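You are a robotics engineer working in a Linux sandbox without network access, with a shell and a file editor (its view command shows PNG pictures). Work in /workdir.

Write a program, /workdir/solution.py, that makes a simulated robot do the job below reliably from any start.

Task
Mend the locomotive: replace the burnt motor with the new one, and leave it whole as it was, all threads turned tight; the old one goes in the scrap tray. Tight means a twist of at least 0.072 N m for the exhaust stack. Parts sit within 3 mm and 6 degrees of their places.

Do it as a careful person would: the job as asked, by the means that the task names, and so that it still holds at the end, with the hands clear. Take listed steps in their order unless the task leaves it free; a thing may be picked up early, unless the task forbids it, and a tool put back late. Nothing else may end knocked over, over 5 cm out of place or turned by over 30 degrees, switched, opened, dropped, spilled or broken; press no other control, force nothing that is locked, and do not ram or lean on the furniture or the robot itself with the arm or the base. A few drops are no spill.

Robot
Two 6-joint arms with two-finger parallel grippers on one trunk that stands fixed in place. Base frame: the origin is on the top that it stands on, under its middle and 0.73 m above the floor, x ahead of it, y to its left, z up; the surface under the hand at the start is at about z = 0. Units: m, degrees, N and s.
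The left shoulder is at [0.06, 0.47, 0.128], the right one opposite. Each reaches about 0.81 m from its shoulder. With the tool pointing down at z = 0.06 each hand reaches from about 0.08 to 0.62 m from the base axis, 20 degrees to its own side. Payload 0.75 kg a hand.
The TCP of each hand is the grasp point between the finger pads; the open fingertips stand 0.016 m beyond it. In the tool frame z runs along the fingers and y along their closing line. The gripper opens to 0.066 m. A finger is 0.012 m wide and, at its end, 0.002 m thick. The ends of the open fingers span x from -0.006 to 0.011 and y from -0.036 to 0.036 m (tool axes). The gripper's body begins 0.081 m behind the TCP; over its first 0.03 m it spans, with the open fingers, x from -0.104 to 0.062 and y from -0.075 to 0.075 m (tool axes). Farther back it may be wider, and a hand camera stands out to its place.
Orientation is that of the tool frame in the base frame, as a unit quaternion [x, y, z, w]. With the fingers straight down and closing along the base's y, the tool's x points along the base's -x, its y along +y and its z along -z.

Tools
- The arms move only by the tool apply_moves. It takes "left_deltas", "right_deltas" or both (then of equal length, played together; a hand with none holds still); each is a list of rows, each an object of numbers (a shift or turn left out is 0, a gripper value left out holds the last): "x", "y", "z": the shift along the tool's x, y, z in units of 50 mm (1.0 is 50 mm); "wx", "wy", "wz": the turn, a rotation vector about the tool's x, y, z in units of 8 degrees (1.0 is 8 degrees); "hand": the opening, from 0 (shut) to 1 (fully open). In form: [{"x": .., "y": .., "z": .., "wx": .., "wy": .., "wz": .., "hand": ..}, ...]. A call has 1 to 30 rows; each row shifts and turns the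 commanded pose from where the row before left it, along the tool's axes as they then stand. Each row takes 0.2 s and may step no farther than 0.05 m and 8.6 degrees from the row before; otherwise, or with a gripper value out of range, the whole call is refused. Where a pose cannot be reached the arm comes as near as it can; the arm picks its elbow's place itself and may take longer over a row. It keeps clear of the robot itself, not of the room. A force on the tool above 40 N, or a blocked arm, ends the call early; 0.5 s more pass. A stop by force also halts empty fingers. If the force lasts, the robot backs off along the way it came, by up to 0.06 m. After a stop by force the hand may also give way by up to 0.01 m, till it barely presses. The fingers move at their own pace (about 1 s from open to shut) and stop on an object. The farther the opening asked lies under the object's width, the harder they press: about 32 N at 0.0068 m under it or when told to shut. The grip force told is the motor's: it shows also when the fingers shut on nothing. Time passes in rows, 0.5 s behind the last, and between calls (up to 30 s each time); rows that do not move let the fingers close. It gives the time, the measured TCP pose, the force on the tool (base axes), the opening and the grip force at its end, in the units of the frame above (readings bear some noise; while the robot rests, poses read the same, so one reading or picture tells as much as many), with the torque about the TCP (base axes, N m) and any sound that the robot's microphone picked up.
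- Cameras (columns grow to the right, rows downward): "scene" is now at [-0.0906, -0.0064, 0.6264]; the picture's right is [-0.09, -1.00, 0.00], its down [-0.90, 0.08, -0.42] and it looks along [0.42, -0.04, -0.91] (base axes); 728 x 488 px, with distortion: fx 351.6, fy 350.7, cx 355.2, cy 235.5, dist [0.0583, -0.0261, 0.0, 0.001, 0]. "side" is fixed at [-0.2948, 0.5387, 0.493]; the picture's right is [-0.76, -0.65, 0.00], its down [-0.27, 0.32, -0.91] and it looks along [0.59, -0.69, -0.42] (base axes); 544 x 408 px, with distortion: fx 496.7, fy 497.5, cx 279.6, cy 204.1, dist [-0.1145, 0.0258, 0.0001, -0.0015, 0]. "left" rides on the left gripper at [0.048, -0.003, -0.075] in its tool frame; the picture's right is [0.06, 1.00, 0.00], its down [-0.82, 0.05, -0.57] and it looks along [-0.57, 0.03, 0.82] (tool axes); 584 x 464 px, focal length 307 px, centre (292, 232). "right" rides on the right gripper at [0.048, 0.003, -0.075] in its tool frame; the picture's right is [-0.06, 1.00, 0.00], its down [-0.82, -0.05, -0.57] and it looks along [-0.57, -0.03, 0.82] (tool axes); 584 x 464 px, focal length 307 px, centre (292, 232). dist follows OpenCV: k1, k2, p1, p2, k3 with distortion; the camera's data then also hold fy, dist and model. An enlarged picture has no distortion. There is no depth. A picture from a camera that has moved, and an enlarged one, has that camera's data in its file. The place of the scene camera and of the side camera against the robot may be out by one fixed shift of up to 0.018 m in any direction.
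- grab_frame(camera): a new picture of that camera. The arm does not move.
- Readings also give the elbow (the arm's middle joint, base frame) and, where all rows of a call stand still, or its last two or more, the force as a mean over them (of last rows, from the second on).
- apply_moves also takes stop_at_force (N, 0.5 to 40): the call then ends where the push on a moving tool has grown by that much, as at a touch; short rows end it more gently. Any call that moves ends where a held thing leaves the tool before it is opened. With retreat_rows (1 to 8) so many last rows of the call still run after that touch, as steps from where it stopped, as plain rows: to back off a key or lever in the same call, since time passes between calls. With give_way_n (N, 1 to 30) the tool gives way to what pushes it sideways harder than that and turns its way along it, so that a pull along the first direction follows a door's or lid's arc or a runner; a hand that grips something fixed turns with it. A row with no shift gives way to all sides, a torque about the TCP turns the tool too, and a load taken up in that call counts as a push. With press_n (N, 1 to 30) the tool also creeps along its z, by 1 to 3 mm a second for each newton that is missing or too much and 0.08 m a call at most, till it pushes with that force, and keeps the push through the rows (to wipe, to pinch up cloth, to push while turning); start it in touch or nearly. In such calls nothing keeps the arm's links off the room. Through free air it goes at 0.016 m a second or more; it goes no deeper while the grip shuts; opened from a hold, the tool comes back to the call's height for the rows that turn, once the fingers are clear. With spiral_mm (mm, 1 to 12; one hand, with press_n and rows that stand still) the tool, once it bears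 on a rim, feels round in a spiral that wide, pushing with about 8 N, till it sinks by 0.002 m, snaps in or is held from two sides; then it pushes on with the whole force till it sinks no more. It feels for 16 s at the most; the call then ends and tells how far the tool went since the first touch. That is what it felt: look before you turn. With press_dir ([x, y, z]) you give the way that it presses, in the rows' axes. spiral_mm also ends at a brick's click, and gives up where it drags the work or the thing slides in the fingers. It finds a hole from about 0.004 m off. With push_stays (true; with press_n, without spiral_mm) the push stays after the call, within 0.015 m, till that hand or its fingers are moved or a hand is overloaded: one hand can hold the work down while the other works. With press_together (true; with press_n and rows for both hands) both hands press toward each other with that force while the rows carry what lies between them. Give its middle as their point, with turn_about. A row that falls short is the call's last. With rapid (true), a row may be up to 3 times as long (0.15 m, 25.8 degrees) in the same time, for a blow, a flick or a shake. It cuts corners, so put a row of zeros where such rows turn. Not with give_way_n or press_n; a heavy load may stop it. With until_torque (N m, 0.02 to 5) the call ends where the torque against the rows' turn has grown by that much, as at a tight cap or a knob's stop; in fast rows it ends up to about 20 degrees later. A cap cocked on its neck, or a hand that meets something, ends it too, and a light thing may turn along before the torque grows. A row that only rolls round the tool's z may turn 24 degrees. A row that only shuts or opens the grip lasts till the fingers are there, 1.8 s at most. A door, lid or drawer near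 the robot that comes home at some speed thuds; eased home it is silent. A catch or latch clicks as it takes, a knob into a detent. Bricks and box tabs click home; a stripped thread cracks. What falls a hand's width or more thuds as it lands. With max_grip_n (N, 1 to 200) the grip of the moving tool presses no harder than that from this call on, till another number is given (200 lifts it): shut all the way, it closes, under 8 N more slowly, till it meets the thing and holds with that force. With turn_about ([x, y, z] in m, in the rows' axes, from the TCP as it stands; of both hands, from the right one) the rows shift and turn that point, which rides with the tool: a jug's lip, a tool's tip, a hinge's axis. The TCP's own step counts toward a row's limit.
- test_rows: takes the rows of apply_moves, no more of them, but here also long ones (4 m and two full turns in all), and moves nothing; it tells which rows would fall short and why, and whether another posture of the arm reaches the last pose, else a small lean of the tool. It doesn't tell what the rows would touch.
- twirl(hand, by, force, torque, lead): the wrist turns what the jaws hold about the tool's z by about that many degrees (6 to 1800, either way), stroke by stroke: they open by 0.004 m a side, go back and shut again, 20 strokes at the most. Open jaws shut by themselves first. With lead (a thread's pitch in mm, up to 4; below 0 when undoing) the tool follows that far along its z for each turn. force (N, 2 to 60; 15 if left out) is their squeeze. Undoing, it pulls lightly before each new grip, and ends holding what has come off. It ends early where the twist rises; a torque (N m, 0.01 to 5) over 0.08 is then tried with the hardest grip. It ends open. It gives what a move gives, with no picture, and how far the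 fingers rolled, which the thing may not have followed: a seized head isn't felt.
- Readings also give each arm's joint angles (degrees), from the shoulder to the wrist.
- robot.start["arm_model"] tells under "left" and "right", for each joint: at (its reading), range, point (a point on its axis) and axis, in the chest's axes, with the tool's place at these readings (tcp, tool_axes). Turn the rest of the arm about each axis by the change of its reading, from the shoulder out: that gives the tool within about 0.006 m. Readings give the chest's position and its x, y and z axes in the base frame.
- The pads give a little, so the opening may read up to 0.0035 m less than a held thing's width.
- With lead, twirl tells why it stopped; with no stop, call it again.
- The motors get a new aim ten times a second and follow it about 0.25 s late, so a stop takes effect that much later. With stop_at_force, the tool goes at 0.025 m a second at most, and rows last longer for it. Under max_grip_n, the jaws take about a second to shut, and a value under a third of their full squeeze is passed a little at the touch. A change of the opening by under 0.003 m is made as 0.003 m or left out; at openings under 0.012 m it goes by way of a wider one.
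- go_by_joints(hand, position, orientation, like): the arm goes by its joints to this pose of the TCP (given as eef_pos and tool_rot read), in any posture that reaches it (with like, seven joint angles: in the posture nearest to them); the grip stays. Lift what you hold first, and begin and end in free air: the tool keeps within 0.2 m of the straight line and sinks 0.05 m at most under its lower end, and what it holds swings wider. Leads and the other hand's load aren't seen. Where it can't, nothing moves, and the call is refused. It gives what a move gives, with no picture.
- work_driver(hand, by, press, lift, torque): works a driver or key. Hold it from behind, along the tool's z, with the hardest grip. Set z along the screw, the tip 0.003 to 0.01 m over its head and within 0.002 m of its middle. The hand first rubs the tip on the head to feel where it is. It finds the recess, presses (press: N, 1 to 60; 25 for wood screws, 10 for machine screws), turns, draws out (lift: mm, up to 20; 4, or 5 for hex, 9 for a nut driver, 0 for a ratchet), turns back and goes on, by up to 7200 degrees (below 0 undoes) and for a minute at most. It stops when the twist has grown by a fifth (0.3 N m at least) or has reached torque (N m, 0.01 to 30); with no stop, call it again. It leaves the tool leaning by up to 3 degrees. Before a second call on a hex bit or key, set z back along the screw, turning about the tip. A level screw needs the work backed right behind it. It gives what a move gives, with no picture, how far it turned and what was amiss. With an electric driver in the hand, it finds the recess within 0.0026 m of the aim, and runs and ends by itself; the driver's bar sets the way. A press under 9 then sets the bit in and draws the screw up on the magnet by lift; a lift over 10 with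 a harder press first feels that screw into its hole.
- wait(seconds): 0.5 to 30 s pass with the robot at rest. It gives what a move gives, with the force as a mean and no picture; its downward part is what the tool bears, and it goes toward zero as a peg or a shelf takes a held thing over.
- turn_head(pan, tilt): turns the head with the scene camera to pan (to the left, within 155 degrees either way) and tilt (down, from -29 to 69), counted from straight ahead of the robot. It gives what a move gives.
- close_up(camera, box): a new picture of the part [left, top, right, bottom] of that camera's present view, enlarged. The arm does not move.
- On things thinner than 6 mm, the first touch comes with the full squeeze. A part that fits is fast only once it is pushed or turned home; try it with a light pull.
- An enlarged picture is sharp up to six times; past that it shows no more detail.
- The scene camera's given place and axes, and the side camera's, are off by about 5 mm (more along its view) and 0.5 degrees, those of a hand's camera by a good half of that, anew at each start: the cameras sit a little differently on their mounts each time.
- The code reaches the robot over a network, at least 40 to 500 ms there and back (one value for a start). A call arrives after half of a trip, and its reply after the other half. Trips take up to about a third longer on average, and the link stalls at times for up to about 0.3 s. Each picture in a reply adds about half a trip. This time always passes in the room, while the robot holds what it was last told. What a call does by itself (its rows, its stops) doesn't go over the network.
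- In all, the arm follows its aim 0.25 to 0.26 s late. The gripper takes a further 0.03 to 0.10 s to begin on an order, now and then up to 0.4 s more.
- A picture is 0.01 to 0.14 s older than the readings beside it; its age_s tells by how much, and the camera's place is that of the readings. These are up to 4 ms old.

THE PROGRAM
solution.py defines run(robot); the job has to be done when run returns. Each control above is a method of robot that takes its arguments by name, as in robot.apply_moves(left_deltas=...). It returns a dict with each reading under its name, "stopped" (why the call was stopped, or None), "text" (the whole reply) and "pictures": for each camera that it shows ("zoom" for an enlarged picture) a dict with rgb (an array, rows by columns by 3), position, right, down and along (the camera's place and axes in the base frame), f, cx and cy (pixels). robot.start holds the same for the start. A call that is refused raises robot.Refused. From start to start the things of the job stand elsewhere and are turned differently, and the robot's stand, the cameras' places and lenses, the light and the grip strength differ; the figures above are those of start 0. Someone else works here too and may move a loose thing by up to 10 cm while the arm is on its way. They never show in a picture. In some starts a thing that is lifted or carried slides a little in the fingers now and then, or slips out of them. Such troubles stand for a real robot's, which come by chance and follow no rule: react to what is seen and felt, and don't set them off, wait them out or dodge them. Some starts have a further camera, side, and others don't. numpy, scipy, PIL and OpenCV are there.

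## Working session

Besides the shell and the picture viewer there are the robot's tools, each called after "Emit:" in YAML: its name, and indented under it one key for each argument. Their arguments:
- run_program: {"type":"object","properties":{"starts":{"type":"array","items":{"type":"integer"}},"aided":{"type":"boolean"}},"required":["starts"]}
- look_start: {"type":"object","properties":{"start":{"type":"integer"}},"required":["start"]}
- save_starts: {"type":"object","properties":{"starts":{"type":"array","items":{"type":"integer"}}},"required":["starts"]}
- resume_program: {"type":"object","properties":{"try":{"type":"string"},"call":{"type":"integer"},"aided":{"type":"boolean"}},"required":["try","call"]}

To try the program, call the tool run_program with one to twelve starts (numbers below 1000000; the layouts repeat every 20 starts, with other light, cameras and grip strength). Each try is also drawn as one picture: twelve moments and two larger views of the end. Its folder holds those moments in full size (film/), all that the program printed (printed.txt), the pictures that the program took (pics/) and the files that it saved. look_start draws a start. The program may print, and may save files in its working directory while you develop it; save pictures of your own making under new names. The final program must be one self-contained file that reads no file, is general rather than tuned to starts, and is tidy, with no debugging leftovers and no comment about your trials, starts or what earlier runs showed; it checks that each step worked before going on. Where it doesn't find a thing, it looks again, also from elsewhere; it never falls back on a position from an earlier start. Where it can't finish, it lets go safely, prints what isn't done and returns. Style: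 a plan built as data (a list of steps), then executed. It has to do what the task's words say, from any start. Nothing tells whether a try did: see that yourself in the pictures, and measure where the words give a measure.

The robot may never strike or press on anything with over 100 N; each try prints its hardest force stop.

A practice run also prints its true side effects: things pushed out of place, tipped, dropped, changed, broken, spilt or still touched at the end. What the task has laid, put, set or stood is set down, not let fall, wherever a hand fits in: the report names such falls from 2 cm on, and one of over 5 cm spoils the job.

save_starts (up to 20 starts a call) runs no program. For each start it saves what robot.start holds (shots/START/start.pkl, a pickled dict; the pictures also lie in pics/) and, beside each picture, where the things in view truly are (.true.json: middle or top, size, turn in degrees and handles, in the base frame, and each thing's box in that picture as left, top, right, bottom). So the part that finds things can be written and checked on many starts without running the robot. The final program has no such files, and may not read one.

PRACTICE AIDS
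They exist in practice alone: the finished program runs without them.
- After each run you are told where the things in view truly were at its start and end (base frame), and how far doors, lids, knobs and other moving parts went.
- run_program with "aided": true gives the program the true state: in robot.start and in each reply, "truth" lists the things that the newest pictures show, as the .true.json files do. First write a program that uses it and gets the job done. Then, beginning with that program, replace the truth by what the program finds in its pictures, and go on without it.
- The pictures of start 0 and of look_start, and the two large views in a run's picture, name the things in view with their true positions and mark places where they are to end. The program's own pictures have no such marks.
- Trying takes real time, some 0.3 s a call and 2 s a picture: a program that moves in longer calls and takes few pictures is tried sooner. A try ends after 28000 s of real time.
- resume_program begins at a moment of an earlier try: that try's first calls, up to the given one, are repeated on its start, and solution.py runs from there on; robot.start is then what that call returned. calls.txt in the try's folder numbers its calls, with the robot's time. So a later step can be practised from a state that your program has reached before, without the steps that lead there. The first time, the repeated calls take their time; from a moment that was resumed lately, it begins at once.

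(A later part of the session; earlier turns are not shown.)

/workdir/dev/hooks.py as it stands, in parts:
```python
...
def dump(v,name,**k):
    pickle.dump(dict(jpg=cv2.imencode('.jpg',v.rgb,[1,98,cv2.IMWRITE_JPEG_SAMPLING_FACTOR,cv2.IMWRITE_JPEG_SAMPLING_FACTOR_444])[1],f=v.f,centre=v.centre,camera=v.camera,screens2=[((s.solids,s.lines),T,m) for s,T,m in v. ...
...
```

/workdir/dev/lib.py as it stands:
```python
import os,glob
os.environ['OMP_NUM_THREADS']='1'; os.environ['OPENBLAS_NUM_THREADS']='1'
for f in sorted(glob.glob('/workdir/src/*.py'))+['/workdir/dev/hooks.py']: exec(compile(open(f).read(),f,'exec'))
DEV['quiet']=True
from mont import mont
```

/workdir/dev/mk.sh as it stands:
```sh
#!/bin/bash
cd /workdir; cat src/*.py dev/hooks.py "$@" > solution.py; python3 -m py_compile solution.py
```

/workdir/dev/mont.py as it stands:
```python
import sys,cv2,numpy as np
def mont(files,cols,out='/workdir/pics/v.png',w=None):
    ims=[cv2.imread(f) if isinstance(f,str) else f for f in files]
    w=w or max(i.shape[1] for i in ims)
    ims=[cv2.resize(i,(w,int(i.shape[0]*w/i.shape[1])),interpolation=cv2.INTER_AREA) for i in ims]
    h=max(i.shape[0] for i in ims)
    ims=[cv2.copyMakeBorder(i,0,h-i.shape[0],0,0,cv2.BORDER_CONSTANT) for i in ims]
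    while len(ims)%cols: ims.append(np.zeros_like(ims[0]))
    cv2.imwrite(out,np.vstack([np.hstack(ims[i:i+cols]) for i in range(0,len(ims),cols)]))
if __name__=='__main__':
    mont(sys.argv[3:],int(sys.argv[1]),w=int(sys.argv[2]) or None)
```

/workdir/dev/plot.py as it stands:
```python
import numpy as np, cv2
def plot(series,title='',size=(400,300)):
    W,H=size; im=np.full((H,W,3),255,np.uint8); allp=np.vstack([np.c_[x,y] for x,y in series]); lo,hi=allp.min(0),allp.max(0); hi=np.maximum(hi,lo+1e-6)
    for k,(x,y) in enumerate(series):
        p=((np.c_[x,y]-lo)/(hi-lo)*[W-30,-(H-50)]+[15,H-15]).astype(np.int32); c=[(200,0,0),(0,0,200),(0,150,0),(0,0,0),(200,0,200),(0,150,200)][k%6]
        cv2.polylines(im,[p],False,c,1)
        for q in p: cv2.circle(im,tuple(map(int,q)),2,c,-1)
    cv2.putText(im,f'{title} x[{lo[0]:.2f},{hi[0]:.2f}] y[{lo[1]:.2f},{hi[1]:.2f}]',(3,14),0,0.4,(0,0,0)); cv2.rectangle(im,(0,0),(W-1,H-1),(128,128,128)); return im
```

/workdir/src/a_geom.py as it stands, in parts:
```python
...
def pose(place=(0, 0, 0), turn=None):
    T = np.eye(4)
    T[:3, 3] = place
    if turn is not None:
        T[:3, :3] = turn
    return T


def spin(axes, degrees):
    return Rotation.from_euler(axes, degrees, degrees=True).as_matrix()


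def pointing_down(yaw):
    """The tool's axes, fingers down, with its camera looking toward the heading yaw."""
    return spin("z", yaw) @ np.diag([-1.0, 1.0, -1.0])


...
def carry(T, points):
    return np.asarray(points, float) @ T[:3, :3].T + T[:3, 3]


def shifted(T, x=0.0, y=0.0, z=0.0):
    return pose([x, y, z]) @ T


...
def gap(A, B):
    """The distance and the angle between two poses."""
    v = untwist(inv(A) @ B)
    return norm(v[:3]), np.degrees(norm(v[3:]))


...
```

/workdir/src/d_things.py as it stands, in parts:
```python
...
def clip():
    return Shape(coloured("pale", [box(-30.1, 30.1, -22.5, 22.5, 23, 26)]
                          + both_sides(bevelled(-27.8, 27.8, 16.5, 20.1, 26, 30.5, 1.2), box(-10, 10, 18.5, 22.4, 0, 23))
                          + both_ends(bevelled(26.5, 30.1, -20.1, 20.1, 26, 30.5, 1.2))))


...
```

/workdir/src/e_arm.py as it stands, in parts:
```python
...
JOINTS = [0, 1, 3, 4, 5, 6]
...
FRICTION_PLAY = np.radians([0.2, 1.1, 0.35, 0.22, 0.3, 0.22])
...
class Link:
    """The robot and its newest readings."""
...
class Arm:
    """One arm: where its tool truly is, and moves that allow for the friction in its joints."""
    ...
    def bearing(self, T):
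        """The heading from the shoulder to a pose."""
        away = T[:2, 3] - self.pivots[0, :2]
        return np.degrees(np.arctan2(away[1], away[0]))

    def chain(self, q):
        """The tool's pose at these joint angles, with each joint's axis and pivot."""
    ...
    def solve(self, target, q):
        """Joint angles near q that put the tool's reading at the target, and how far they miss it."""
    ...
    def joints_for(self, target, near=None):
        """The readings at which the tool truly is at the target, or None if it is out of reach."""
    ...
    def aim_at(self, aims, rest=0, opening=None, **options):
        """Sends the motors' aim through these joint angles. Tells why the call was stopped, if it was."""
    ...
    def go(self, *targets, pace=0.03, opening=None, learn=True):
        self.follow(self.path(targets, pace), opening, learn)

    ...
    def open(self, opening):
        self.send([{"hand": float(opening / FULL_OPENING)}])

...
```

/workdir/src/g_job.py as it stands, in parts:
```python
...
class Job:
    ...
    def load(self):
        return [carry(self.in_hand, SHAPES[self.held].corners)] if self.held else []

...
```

View /workdir/pics/v.png

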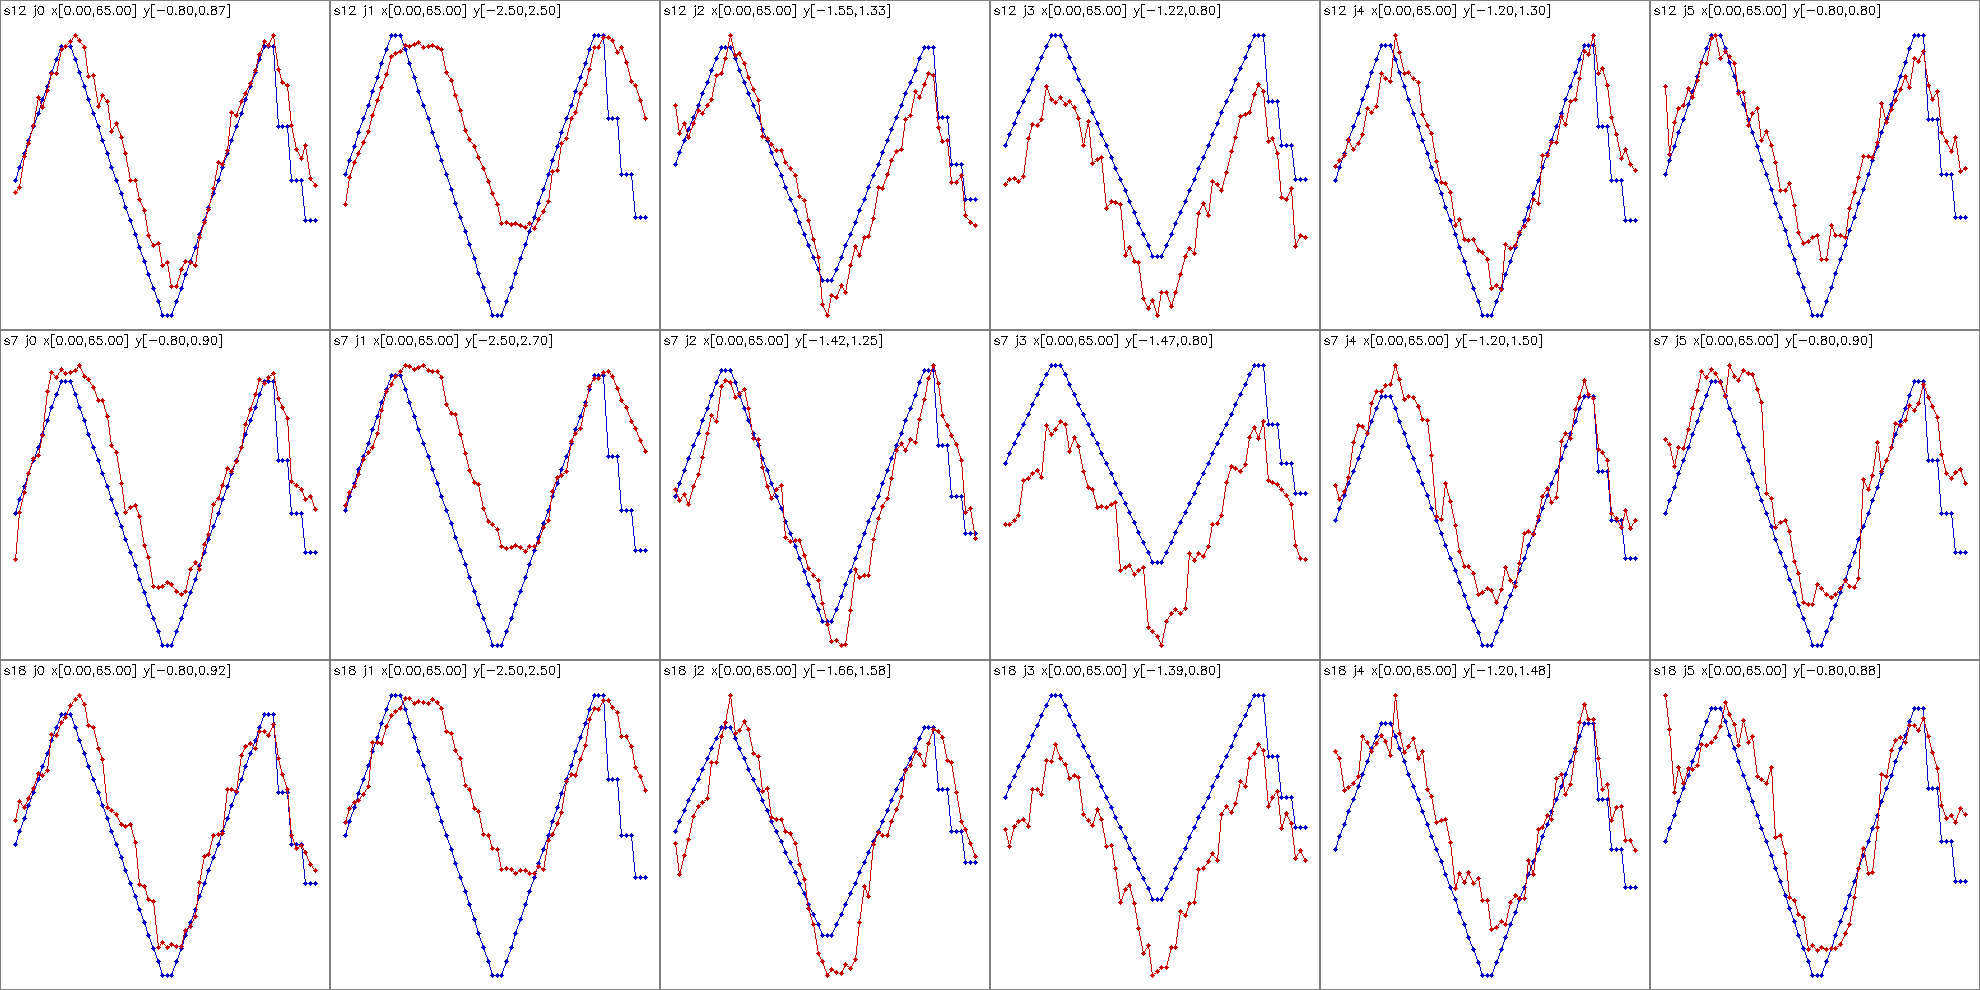

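```bash
cd /workdir/dev; cat > t27.py <<'E'
from lib import *
from plot import plot
rec=pickle.load(open(f'/workdir/runs/022_start12/rec.pkl','rb'))
st=pickle.load(open('/workdir/runs/020_start12/S0.pkl','rb'))['start']
print({k:v for k,v in st.items() if k.startswith('right')}); print({k:v for k,v in st['pictures']['right'].items() if k!='rgb'})
class R: start=st
a=Arm(Link(R),'right')
n=66
A=np.degrees([r[2] for r in rec]); Q=np.degrees([r[3] for r in rec]); Jr=np.array([r[5] for r in rec])[:,JOINTS]
for i in list(range(8,18))+list(range(52,66)): print(rec[i][0],rec[i][1],'Q',Q[i],'J',Jr[i],'pos',a.chain(rec[i][3])[0][:3,3]*1000)
cv2.imwrite('/workdir/pics/v.png',np.hstack([plot([(np.arange(n),A[:n,j]-A[0,j]),(np.arange(n),Q[:n,j]-A[0,j]),(np.arange(n),Jr[:n,j]-A[0,j])],f'j{j}',(330,500)) for j in range(6)]))
E
python3 t27.py
```

```text
{'right_eef_pos': [0.2963, -0.2956, 0.2869], 'right_tool_rot': [-0.001, 1.0, -0.002, -0.002], 'right_ft_force': [-0.7, 0.2, 0.0], 'right_torque': [-0.01, 0.08, 0.0], 'right_gripper_width': 0.066, 'right_grip_force': 0.1, 'right_joint angles': [36.4, -11.4, 0.0, 91.3, 0.0, 100.5, 36.3], 'right_elbow': [0.0601, -0.47, 0.434]}
{'position': array([ 0.25, -0.29,  0.36]), 'right': array([ 0.06,  1.  , -0.  ]), 'down': array([ 0.82, -0.05,  0.57]), 'along': array([ 0.57, -0.04, -0.82]), 'f': 307.0, 'cx': 292.0, 'cy': 232.0, 'age_s': 0.025}
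s 12.2 Q [68.12 18.4  73.47  0.2  91.01  3.08] J [68.1 18.4 73.5  0.1 91.   3.1] pos [223.8 -60.4 184.6]
s 13.1 Q [68.12 18.63 73.71  0.44 91.07  3.08] J [68.1 18.7 73.6  0.4 91.2  3.1] pos [222.7 -60.9 181.6]
s 13.9 Q [68.26 18.94 73.74  0.34 91.36  3.22] J [68.2 18.9 73.8  0.4 91.3  3.2] pos [221.7 -61.4 179.1]
w 16.6 Q [68.28 19.   73.89  0.32 91.31  3.24] J [68.3 19.  73.9  0.3 91.3  3.2] pos [221.5 -61.7 177.9]
w 25.2 Q [68.31 19.04 74.13  0.35 91.29  3.11] J [68.3 19.2 74.   0.3 91.4  3.2] pos [220.9 -62.3 176.4]
s 26.1 Q [68.34 19.15 73.92  0.3  91.7   3.14] J [68.3 19.2 73.9  0.3 91.7  3.2] pos [220.6 -62.8 176.7]
s 26.9 Q [68.31 19.13 73.94  0.33 91.54  3.12] J [68.3 19.2 73.9  0.3 91.6  3.2] pos [220.9 -62.4 176.7]
s 27.8 Q [68.28 19.16 73.84  0.28 91.36  3.08] J [68.3 19.2 73.8  0.3 91.3  3.1] pos [221.7 -61.6 176.9]
s 28.6 Q [68.1  19.2  73.7   0.2  91.37  2.9 ] J [68.1 19.2 73.8  0.3 91.3  3. ] pos [223.4 -61.7 177.3]
s 29.5 Q [68.11 19.11 73.56  0.   91.32  2.92] J [68.1 19.2 73.5  0.  91.3  3. ] pos [224.2 -61.4 178.7]
s 69.0 Q [68.14 18.45 73.55  0.23 91.13  3.  ] J [68.1 18.5 73.5  0.2 91.2  3. ] pos [223.3 -60.9 183.8]
s 69.9 Q [68.23 18.72 73.49  0.25 91.32  2.94] J [68.2 18.8 73.5  0.2 91.3  3. ] pos [222.5 -60.8 182. ]
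s 70.8 Q [68.31 19.12 73.62  0.38 91.56  3.11] J [68.3 19.1 73.7  0.4 91.5  3.1] pos [221.2 -61.3 178.4]
w 73.4 Q [68.29 19.12 73.74  0.44 91.53  3.09] J [68.3 19.2 73.7  0.4 91.6  3.1] pos [221.  -61.6 177.8]
w 82.0 Q [68.35 19.3  73.71  0.4  91.7   3.15] J [68.3 19.3 73.7  0.5 91.7  3.1] pos [220.6 -61.8 176.6]
s 82.9 Q [68.14 19.29 73.18  0.03 91.36  2.95] J [68.2 19.3 73.2  0.  91.4  3. ] pos [224.4 -59.9 179.2]
w 85.5 Q [68.07 19.23 73.03  0.05 91.4   2.87] J [68.1 19.3 73.  -0.1 91.4  3. ] pos [225.  -59.8 180.4]
w 94.2 Q [68.05 19.03 73.04 -0.05 91.25  2.92] J [68.1 19.1 72.9 -0.1 91.4  2.9] pos [225.6 -59.7 181.9]
s 95.1 Q [67.81 19.11 72.62 -0.37 90.97  2.68] J [67.8 19.1 72.6 -0.4 90.9  2.7] pos [229.3 -58.4 183.4]
w 97.8 Q [67.67 18.84 72.62 -0.38 90.82  2.63] J [67.7 18.9 72.6 -0.4 90.8  2.6] pos [230.5 -58.6 185.4]
w 106.4 Q [67.61 18.51 72.69 -0.3  90.6   2.58] J [67.6 18.6 72.6 -0.4 90.7  2.6] pos [230.7 -58.5 187.6]
s 107.4 Q [67.69 18.44 72.28 -0.72 90.68  2.66] J [67.6 18.5 72.3 -0.7 90.7  2.6] pos [231.9 -57.8 190.3]
w 110.0 Q [67.5  18.16 72.21 -0.64 90.55  2.46] J [67.5 18.1 72.2 -0.7 90.5  2.5] pos [233.2 -57.9 192.8]
w 118.7 Q [67.45 17.84 72.18 -0.65 90.49  2.48] J [67.5 17.9 72.2 -0.7 90.4  2.5] pos [233.5 -58.1 195.5]
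```

View /workdir/pics/v.png

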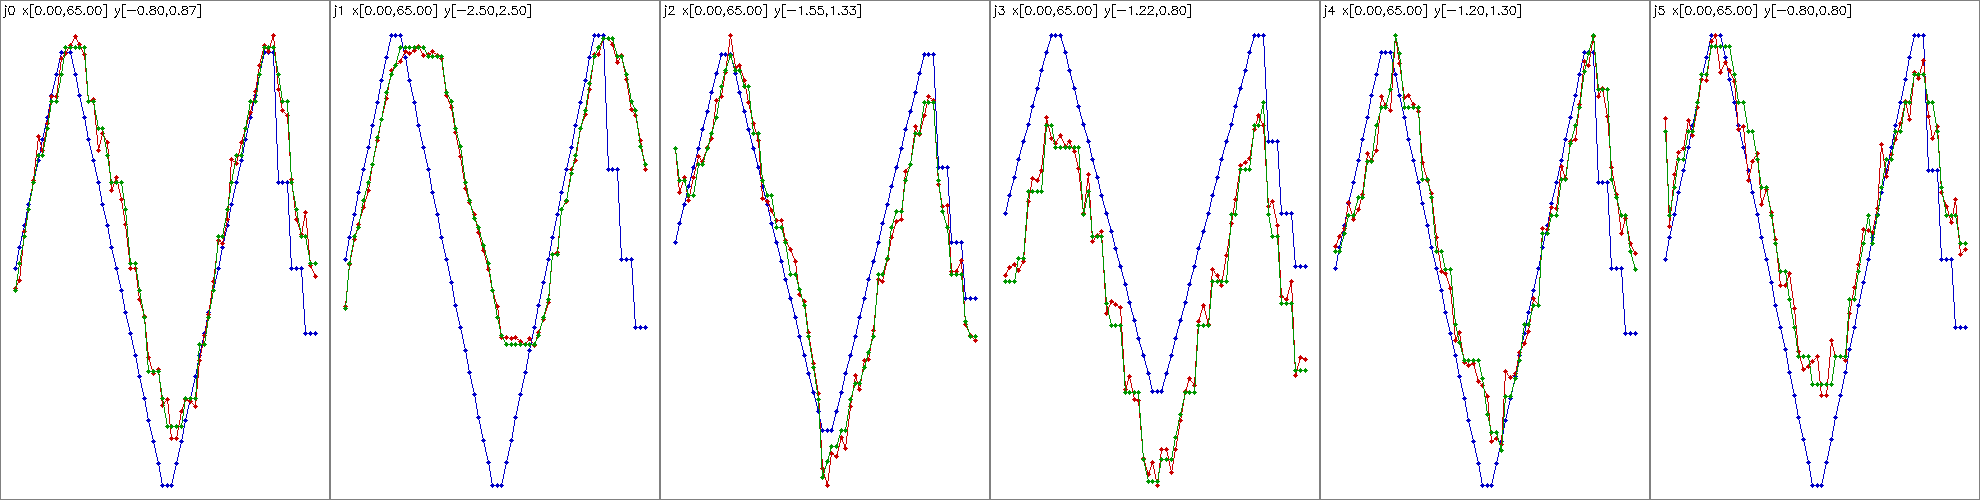

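```bash
cd /workdir; cat > dev/e5.py <<'E'
def run(robot):
    link=Link(robot); L=Arm(link,'left'); a=Arm(link,'right'); rng=np.random.default_rng(3)
    L.go(pose([0.28,0.4,0.26],pointing_down(0)))
    point=np.array([0,0,0.03]); H=FRICTION_PLAY; rec=[]
    for trial in range(16):
        kind='ABCD'[trial%4]
        if trial%4==0:
            B=pose([[0.23,-0.06,0.17],[0.3,-0.08,0.17],[0.15,-0.2,0.17],[0.25,-0.03,0.17]][trial//4],pointing_down(65)); a.go(shifted(B,z=0.04))
        a.go(shifted(B,z=0.015),pace=0.008)
        T=shifted(B,*(rng.normal(size=2)*0.002),0); a.go(T,pace=0.005)
        mid=a.aim-a.joints_for(T,a.q); errs=[]; aim0=a.aim.copy()
        for it in range(9):
            miss=carry(T,point)-carry(a.tool,point)
            C,axes,pivots=a.chain(a.q); J=np.cross(axes,carry(C,point)-pivots)[:3].T; dq=np.r_[np.linalg.solve(J,miss),0,0,0]
            rest=miss-J[:,1]*miss[2]/J[2,1]; errs.append((*(spin('z',-a.bearing(T))@rest*1000)[:2],miss[2]*1000,gap(a.tool,T)[1]))
            if it==8: break
            base=np.r_[(a.q+dq+mid)[:3],aim0[3:]]
            if kind=='A': a.aim_at([base+np.clip(1.5*dq,-.7*H,.7*H)]); mid+=0.3*dq
            if kind=='B': a.aim_at([a.aim+0.7*dq])
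            if kind=='C': a.aim_at([base+np.clip(1.0*dq,-.7*H,.7*H)],rest=4); mid+=0.5*dq
            if kind=='D': a.aim_at([base+np.clip(3*dq,-.8*H,.8*H)]*3+[base]); mid+=0.4*dq
        rec.append((kind,np.array(errs)))
    pickle.dump(rec,open('rec.pkl','wb'))
E
dev/mk.sh dev/e5.py; cat > dev/t28.py <<'E'
import pickle,numpy as np,glob,sys
np.set_printoptions(precision=1,suppress=True,linewidth=200)
R=[r for f in sorted(glob.glob(f'/workdir/runs/{sys.argv[1]}*/rec.pkl')) for r in pickle.load(open(f,'rb'))]
for k in sorted({r[0] for r in R}):
    E=np.array([e for kk,e in R if kk==k])
    print(k,'rms radial',np.sqrt((E[:,:,0]**2).mean(0)).round(2).tolist(),'\n  tang',np.sqrt((E[:,:,1]**2).mean(0)).round(2).tolist(),'\n  z',np.sqrt((E[:,:,2]**2).mean(0)).round(2).tolist(),'\n  ang',E[:,:,3].mean(0).round(2).tolist(),'max lateral late',np.linalg.norm(E[:,4:,:2],axis=2).max().round(2))
    for e in E[:int(sys.argv[2])]: print('     ',e[:,0],e[:,1])
E
```

```text
(no output)
```

Emit:
run_program:
  starts: [12,7,18]
  aided: true

```text
start 12: the program ran to its end; ended at 234 s after 165 calls; force stops 0; side effects: none; picture: runs/023_start12/film.png
truly, at the start (base frame, m): diesel locomotive middle [0.234, -0.039, 0.056], turned -114.0 degrees; new motor middle [0.306, 0.227, 0.017], turned -90.0 degrees; engine bonnet middle [0.223, -0.063, 0.065], turned -114.0 degrees; exhaust stack middle [0.206, -0.101, 0.11], turned -114.0 degrees; scrap tray top [0.294, -0.304, 0.004], turned -112.0 degrees; scrap tray middle [0.294, -0.304, 0.013], turned -112.0 degrees; motor rest middle [0.306, 0.22, 0.005], turned -90.0 degrees; locomotive leaflet middle [0.624, -0.107, 0.133], turned -88.0 degrees
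truly, at the end (base frame, m): diesel locomotive middle [0.234, -0.039, 0.056], turned -114.0 degrees; new motor middle [0.306, 0.227, 0.017], turned -90.0 degrees; engine bonnet middle [0.223, -0.063, 0.065], turned -114.0 degrees; exhaust stack middle [0.206, -0.101, 0.11], turned -114.0 degrees; scrap tray top [0.294, -0.304, 0.004], turned -112.0 degrees; motor rest middle [0.306, 0.22, 0.005], turned -90.0 degrees; scrap tray middle [0.294, -0.304, 0.013], turned -112.0 degrees; locomotive leaflet middle [0.624, -0.107, 0.133], turned -88.0 degrees

start 7: the program ran to its end; ended at 268 s after 165 calls; force stops 0; side effects: none; picture: runs/023_start7/film.png
truly, at the start (base frame, m): diesel locomotive middle [0.221, -0.056, 0.056], turned -119.0 degrees; new motor middle [0.206, 0.227, 0.017], turned -90.0 degrees; engine bonnet middle [0.209, -0.079, 0.065], turned -119.0 degrees; exhaust stack middle [0.188, -0.115, 0.11], turned -119.0 degrees; scrap tray top [0.259, -0.351, 0.004], turned -89.0 degrees; scrap tray middle [0.259, -0.351, 0.013], turned -89.0 degrees; motor rest middle [0.206, 0.22, 0.005], turned -90.0 degrees
truly, at the end (base frame, m): diesel locomotive middle [0.221, -0.056, 0.056], turned -119.0 degrees; new motor middle [0.206, 0.227, 0.017], turned -90.0 degrees; engine bonnet middle [0.209, -0.079, 0.065], turned -119.0 degrees; exhaust stack middle [0.188, -0.115, 0.11], turned -119.0 degrees; scrap tray top [0.259, -0.351, 0.004], turned -89.0 degrees; locomotive leaflet middle [0.483, -0.008, 0.133], turned -92.0 degrees; motor rest middle [0.206, 0.22, 0.005], turned -90.0 degrees; scrap tray middle [0.259, -0.351, 0.013], turned -89.0 degrees

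start 18: the program ran to its end; ended at 258 s after 165 calls; force stops 0; side effects: none; picture: runs/023_start18/film.png
truly, at the start (base frame, m): diesel locomotive middle [0.261, -0.096, 0.056], turned -38.0 degrees; new motor middle [0.306, 0.227, 0.017], turned -90.0 degrees; engine bonnet middle [0.281, -0.112, 0.065], turned -38.0 degrees; exhaust stack middle [0.314, -0.138, 0.11], turned -38.0 degrees; scrap tray top [0.345, -0.348, 0.004], turned -107.0 degrees; scrap tray middle [0.345, -0.348, 0.013], turned -107.0 degrees; motor rest middle [0.306, 0.22, 0.005], turned -90.0 degrees
truly, at the end (base frame, m): diesel locomotive middle [0.261, -0.096, 0.056], turned -38.0 degrees; new motor middle [0.306, 0.227, 0.017], turned -90.0 degrees; engine bonnet middle [0.281, -0.112, 0.065], turned -38.0 degrees; exhaust stack middle [0.314, -0.138, 0.11], turned -38.0 degrees; scrap tray top [0.345, -0.348, 0.004], turned -107.0 degrees; motor rest middle [0.306, 0.22, 0.005], turned -90.0 degrees; locomotive leaflet middle [0.572, -0.045, 0.133], turned -90.0 degrees; scrap tray middle [0.345, -0.348, 0.013], turned -107.0 degrees
```

```bash
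cd /workdir; python3 dev/t28.py 023 4
```

```text
A rms radial [0.72, 0.63, 0.58, 0.65, 0.58, 0.49, 0.26, 0.37, 0.22] 
  tang [0.88, 0.61, 0.58, 0.48, 0.43, 0.47, 0.51, 0.45, 0.5] 
  z [1.46, 1.37, 1.26, 1.18, 1.13, 1.0, 0.92, 1.13, 1.1] 
  ang [0.23, 0.25, 0.25, 0.25, 0.26, 0.28, 0.24, 0.25, 0.21] max lateral late 1.31
      [-1.  -1.  -0.9 -0.6 -0.2 -0.1 -0.1  0.6  0.5] [ 1.4  0.8  0.7  0.6 -0.5 -0.6 -0.6 -0.4 -0.4]
      [-0.2 -0.3 -0.2 -0.3 -0.3 -0.3 -0.1  0.1 -0. ] [0.8 0.7 0.6 0.6 0.5 0.5 0.4 0.3 0.3]
      [ 0.5  0.5  0.3  0.2  0.1 -0.2 -0.2 -0.1 -0.1] [ 0.2  0.2  0.2  0.1  0.5 -1.  -1.3 -0.9 -0.9]
      [ 0.3  0.2  0.1 -0.1 -0.1  0.   0.1  0.1  0. ] [ 0.5  1.1  0.8 -0.5 -0.6 -0.6 -0.5 -0.6 -0.5]
B rms radial [0.74, 0.58, 0.42, 0.49, 0.58, 0.48, 0.41, 0.41, 0.46] 
  tang [0.77, 0.46, 0.28, 0.34, 0.38, 0.43, 0.53, 0.44, 0.37] 
  z [1.17, 1.08, 0.88, 0.8, 0.73, 0.84, 0.97, 1.15, 1.15] 
  ang [0.22, 0.2, 0.23, 0.22, 0.23, 0.24, 0.23, 0.23, 0.25] max lateral late 1.35
      [-0.1  0.1 -0.4  0.9  0.8 -0.  -0.2 -0.3 -0.3] [-0.8 -0.5  0.1  0.3  0.4  0.4  0.4  0.4  0.4]
      [-0.1 -0.1 -0.   0.   0.1  0.2 -0.1  0.1  0.1] [ 0.4  0.3  0.2  0.2 -0.   0.  -0.2 -0.2 -0.2]
      [-0.2 -0.3 -0.4 -0.3 -0.5 -0.3 -0.3 -0.2 -0. ] [ 0.6  0.5  0.4  0.3 -0.2 -0.2 -0.3 -0.4 -0.3]
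      [-0.3 -0.2 -0.4  0.2  0.2  0.  -0.  -0.7 -0.6] [-0.  -0.  -0.2 -0.7 -0.4  0.2  0.4  0.4  0.3]
C rms radial [0.77, 0.71, 0.6, 0.45, 0.49, 0.73, 0.49, 0.42, 0.45] 
  tang [0.94, 0.52, 0.41, 0.42, 0.39, 0.45, 0.46, 0.35, 0.29] 
  z [1.57, 1.57, 1.37, 1.01, 1.14, 1.01, 0.88, 0.7, 0.6] 
  ang [0.31, 0.29, 0.26, 0.27, 0.32, 0.31, 0.28, 0.26, 0.28] max lateral late 1.45
      [ 0.3 -0.1 -0.1 -0.2 -0.2 -0.1  0.2  0.3  0.4] [ 1.7 -0.1 -0.1 -0.2 -0.2 -0.3 -0.2 -0.2 -0. ]
      [-0.6  0.9  1.4  0.8 -0.6 -1.4 -0.6 -0.3 -0.2] [-0.4 -0.4 -0.3 -0.6  0.1  0.2  0.5  0.3  0.2]
      [ 0.1 -0.1 -0.2 -0.2 -0.2 -0.1 -0.1 -0.1  0.1] [ 0.5 -0.8  0.   0.   0.   0.1 -0.  -0.   0. ]
      [-0.4 -0.4 -0.3 -0.1 -0.1  0.1 -0.   0.1  0.2] [ 0.6  0.5  0.5  0.3 -0.9 -0.8 -0.8 -0.8 -0.6]
D rms radial [0.77, 0.84, 0.56, 0.71, 0.58, 0.44, 0.52, 0.48, 0.5] 
  tang [0.86, 0.42, 0.69, 0.75, 0.55, 0.61, 0.29, 0.28, 0.34] 
  z [1.05, 1.65, 0.74, 0.92, 0.92, 1.18, 1.0, 0.93, 0.85] 
  ang [0.19, 0.22, 0.16, 0.17, 0.21, 0.24, 0.22, 0.21, 0.2] max lateral late 1.38
      [-0.8 -0.8 -0.3  0.1  0.2  0.4  0.3  0.1 -0.2] [-0.4  0.2  0.8  0.9  0.7 -0.1 -0.  -0.1 -0.2]
      [ 0.6 -1.5 -1.6 -2.1 -0.8  0.7  0.9  1.3  0.2] [-1.5  0.2  0.3  0.7 -0.6  1.1 -0.2  0.2 -0.3]
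      [ 0.9  0.7  0.5  0.4  0.3 -0.5  0.3  0.  -0.1] [-0.3  1.   1.6 -0.5 -0.6 -1.2  0.6  0.1  0.2]
      [-0.1  1.5  0.2 -0.6 -1.1 -0.9  0.2  0.  -0.2] [-0.5 -0.3 -0.3 -0.2  0.1 -0.7 -0.4  0.1  0.3]
```

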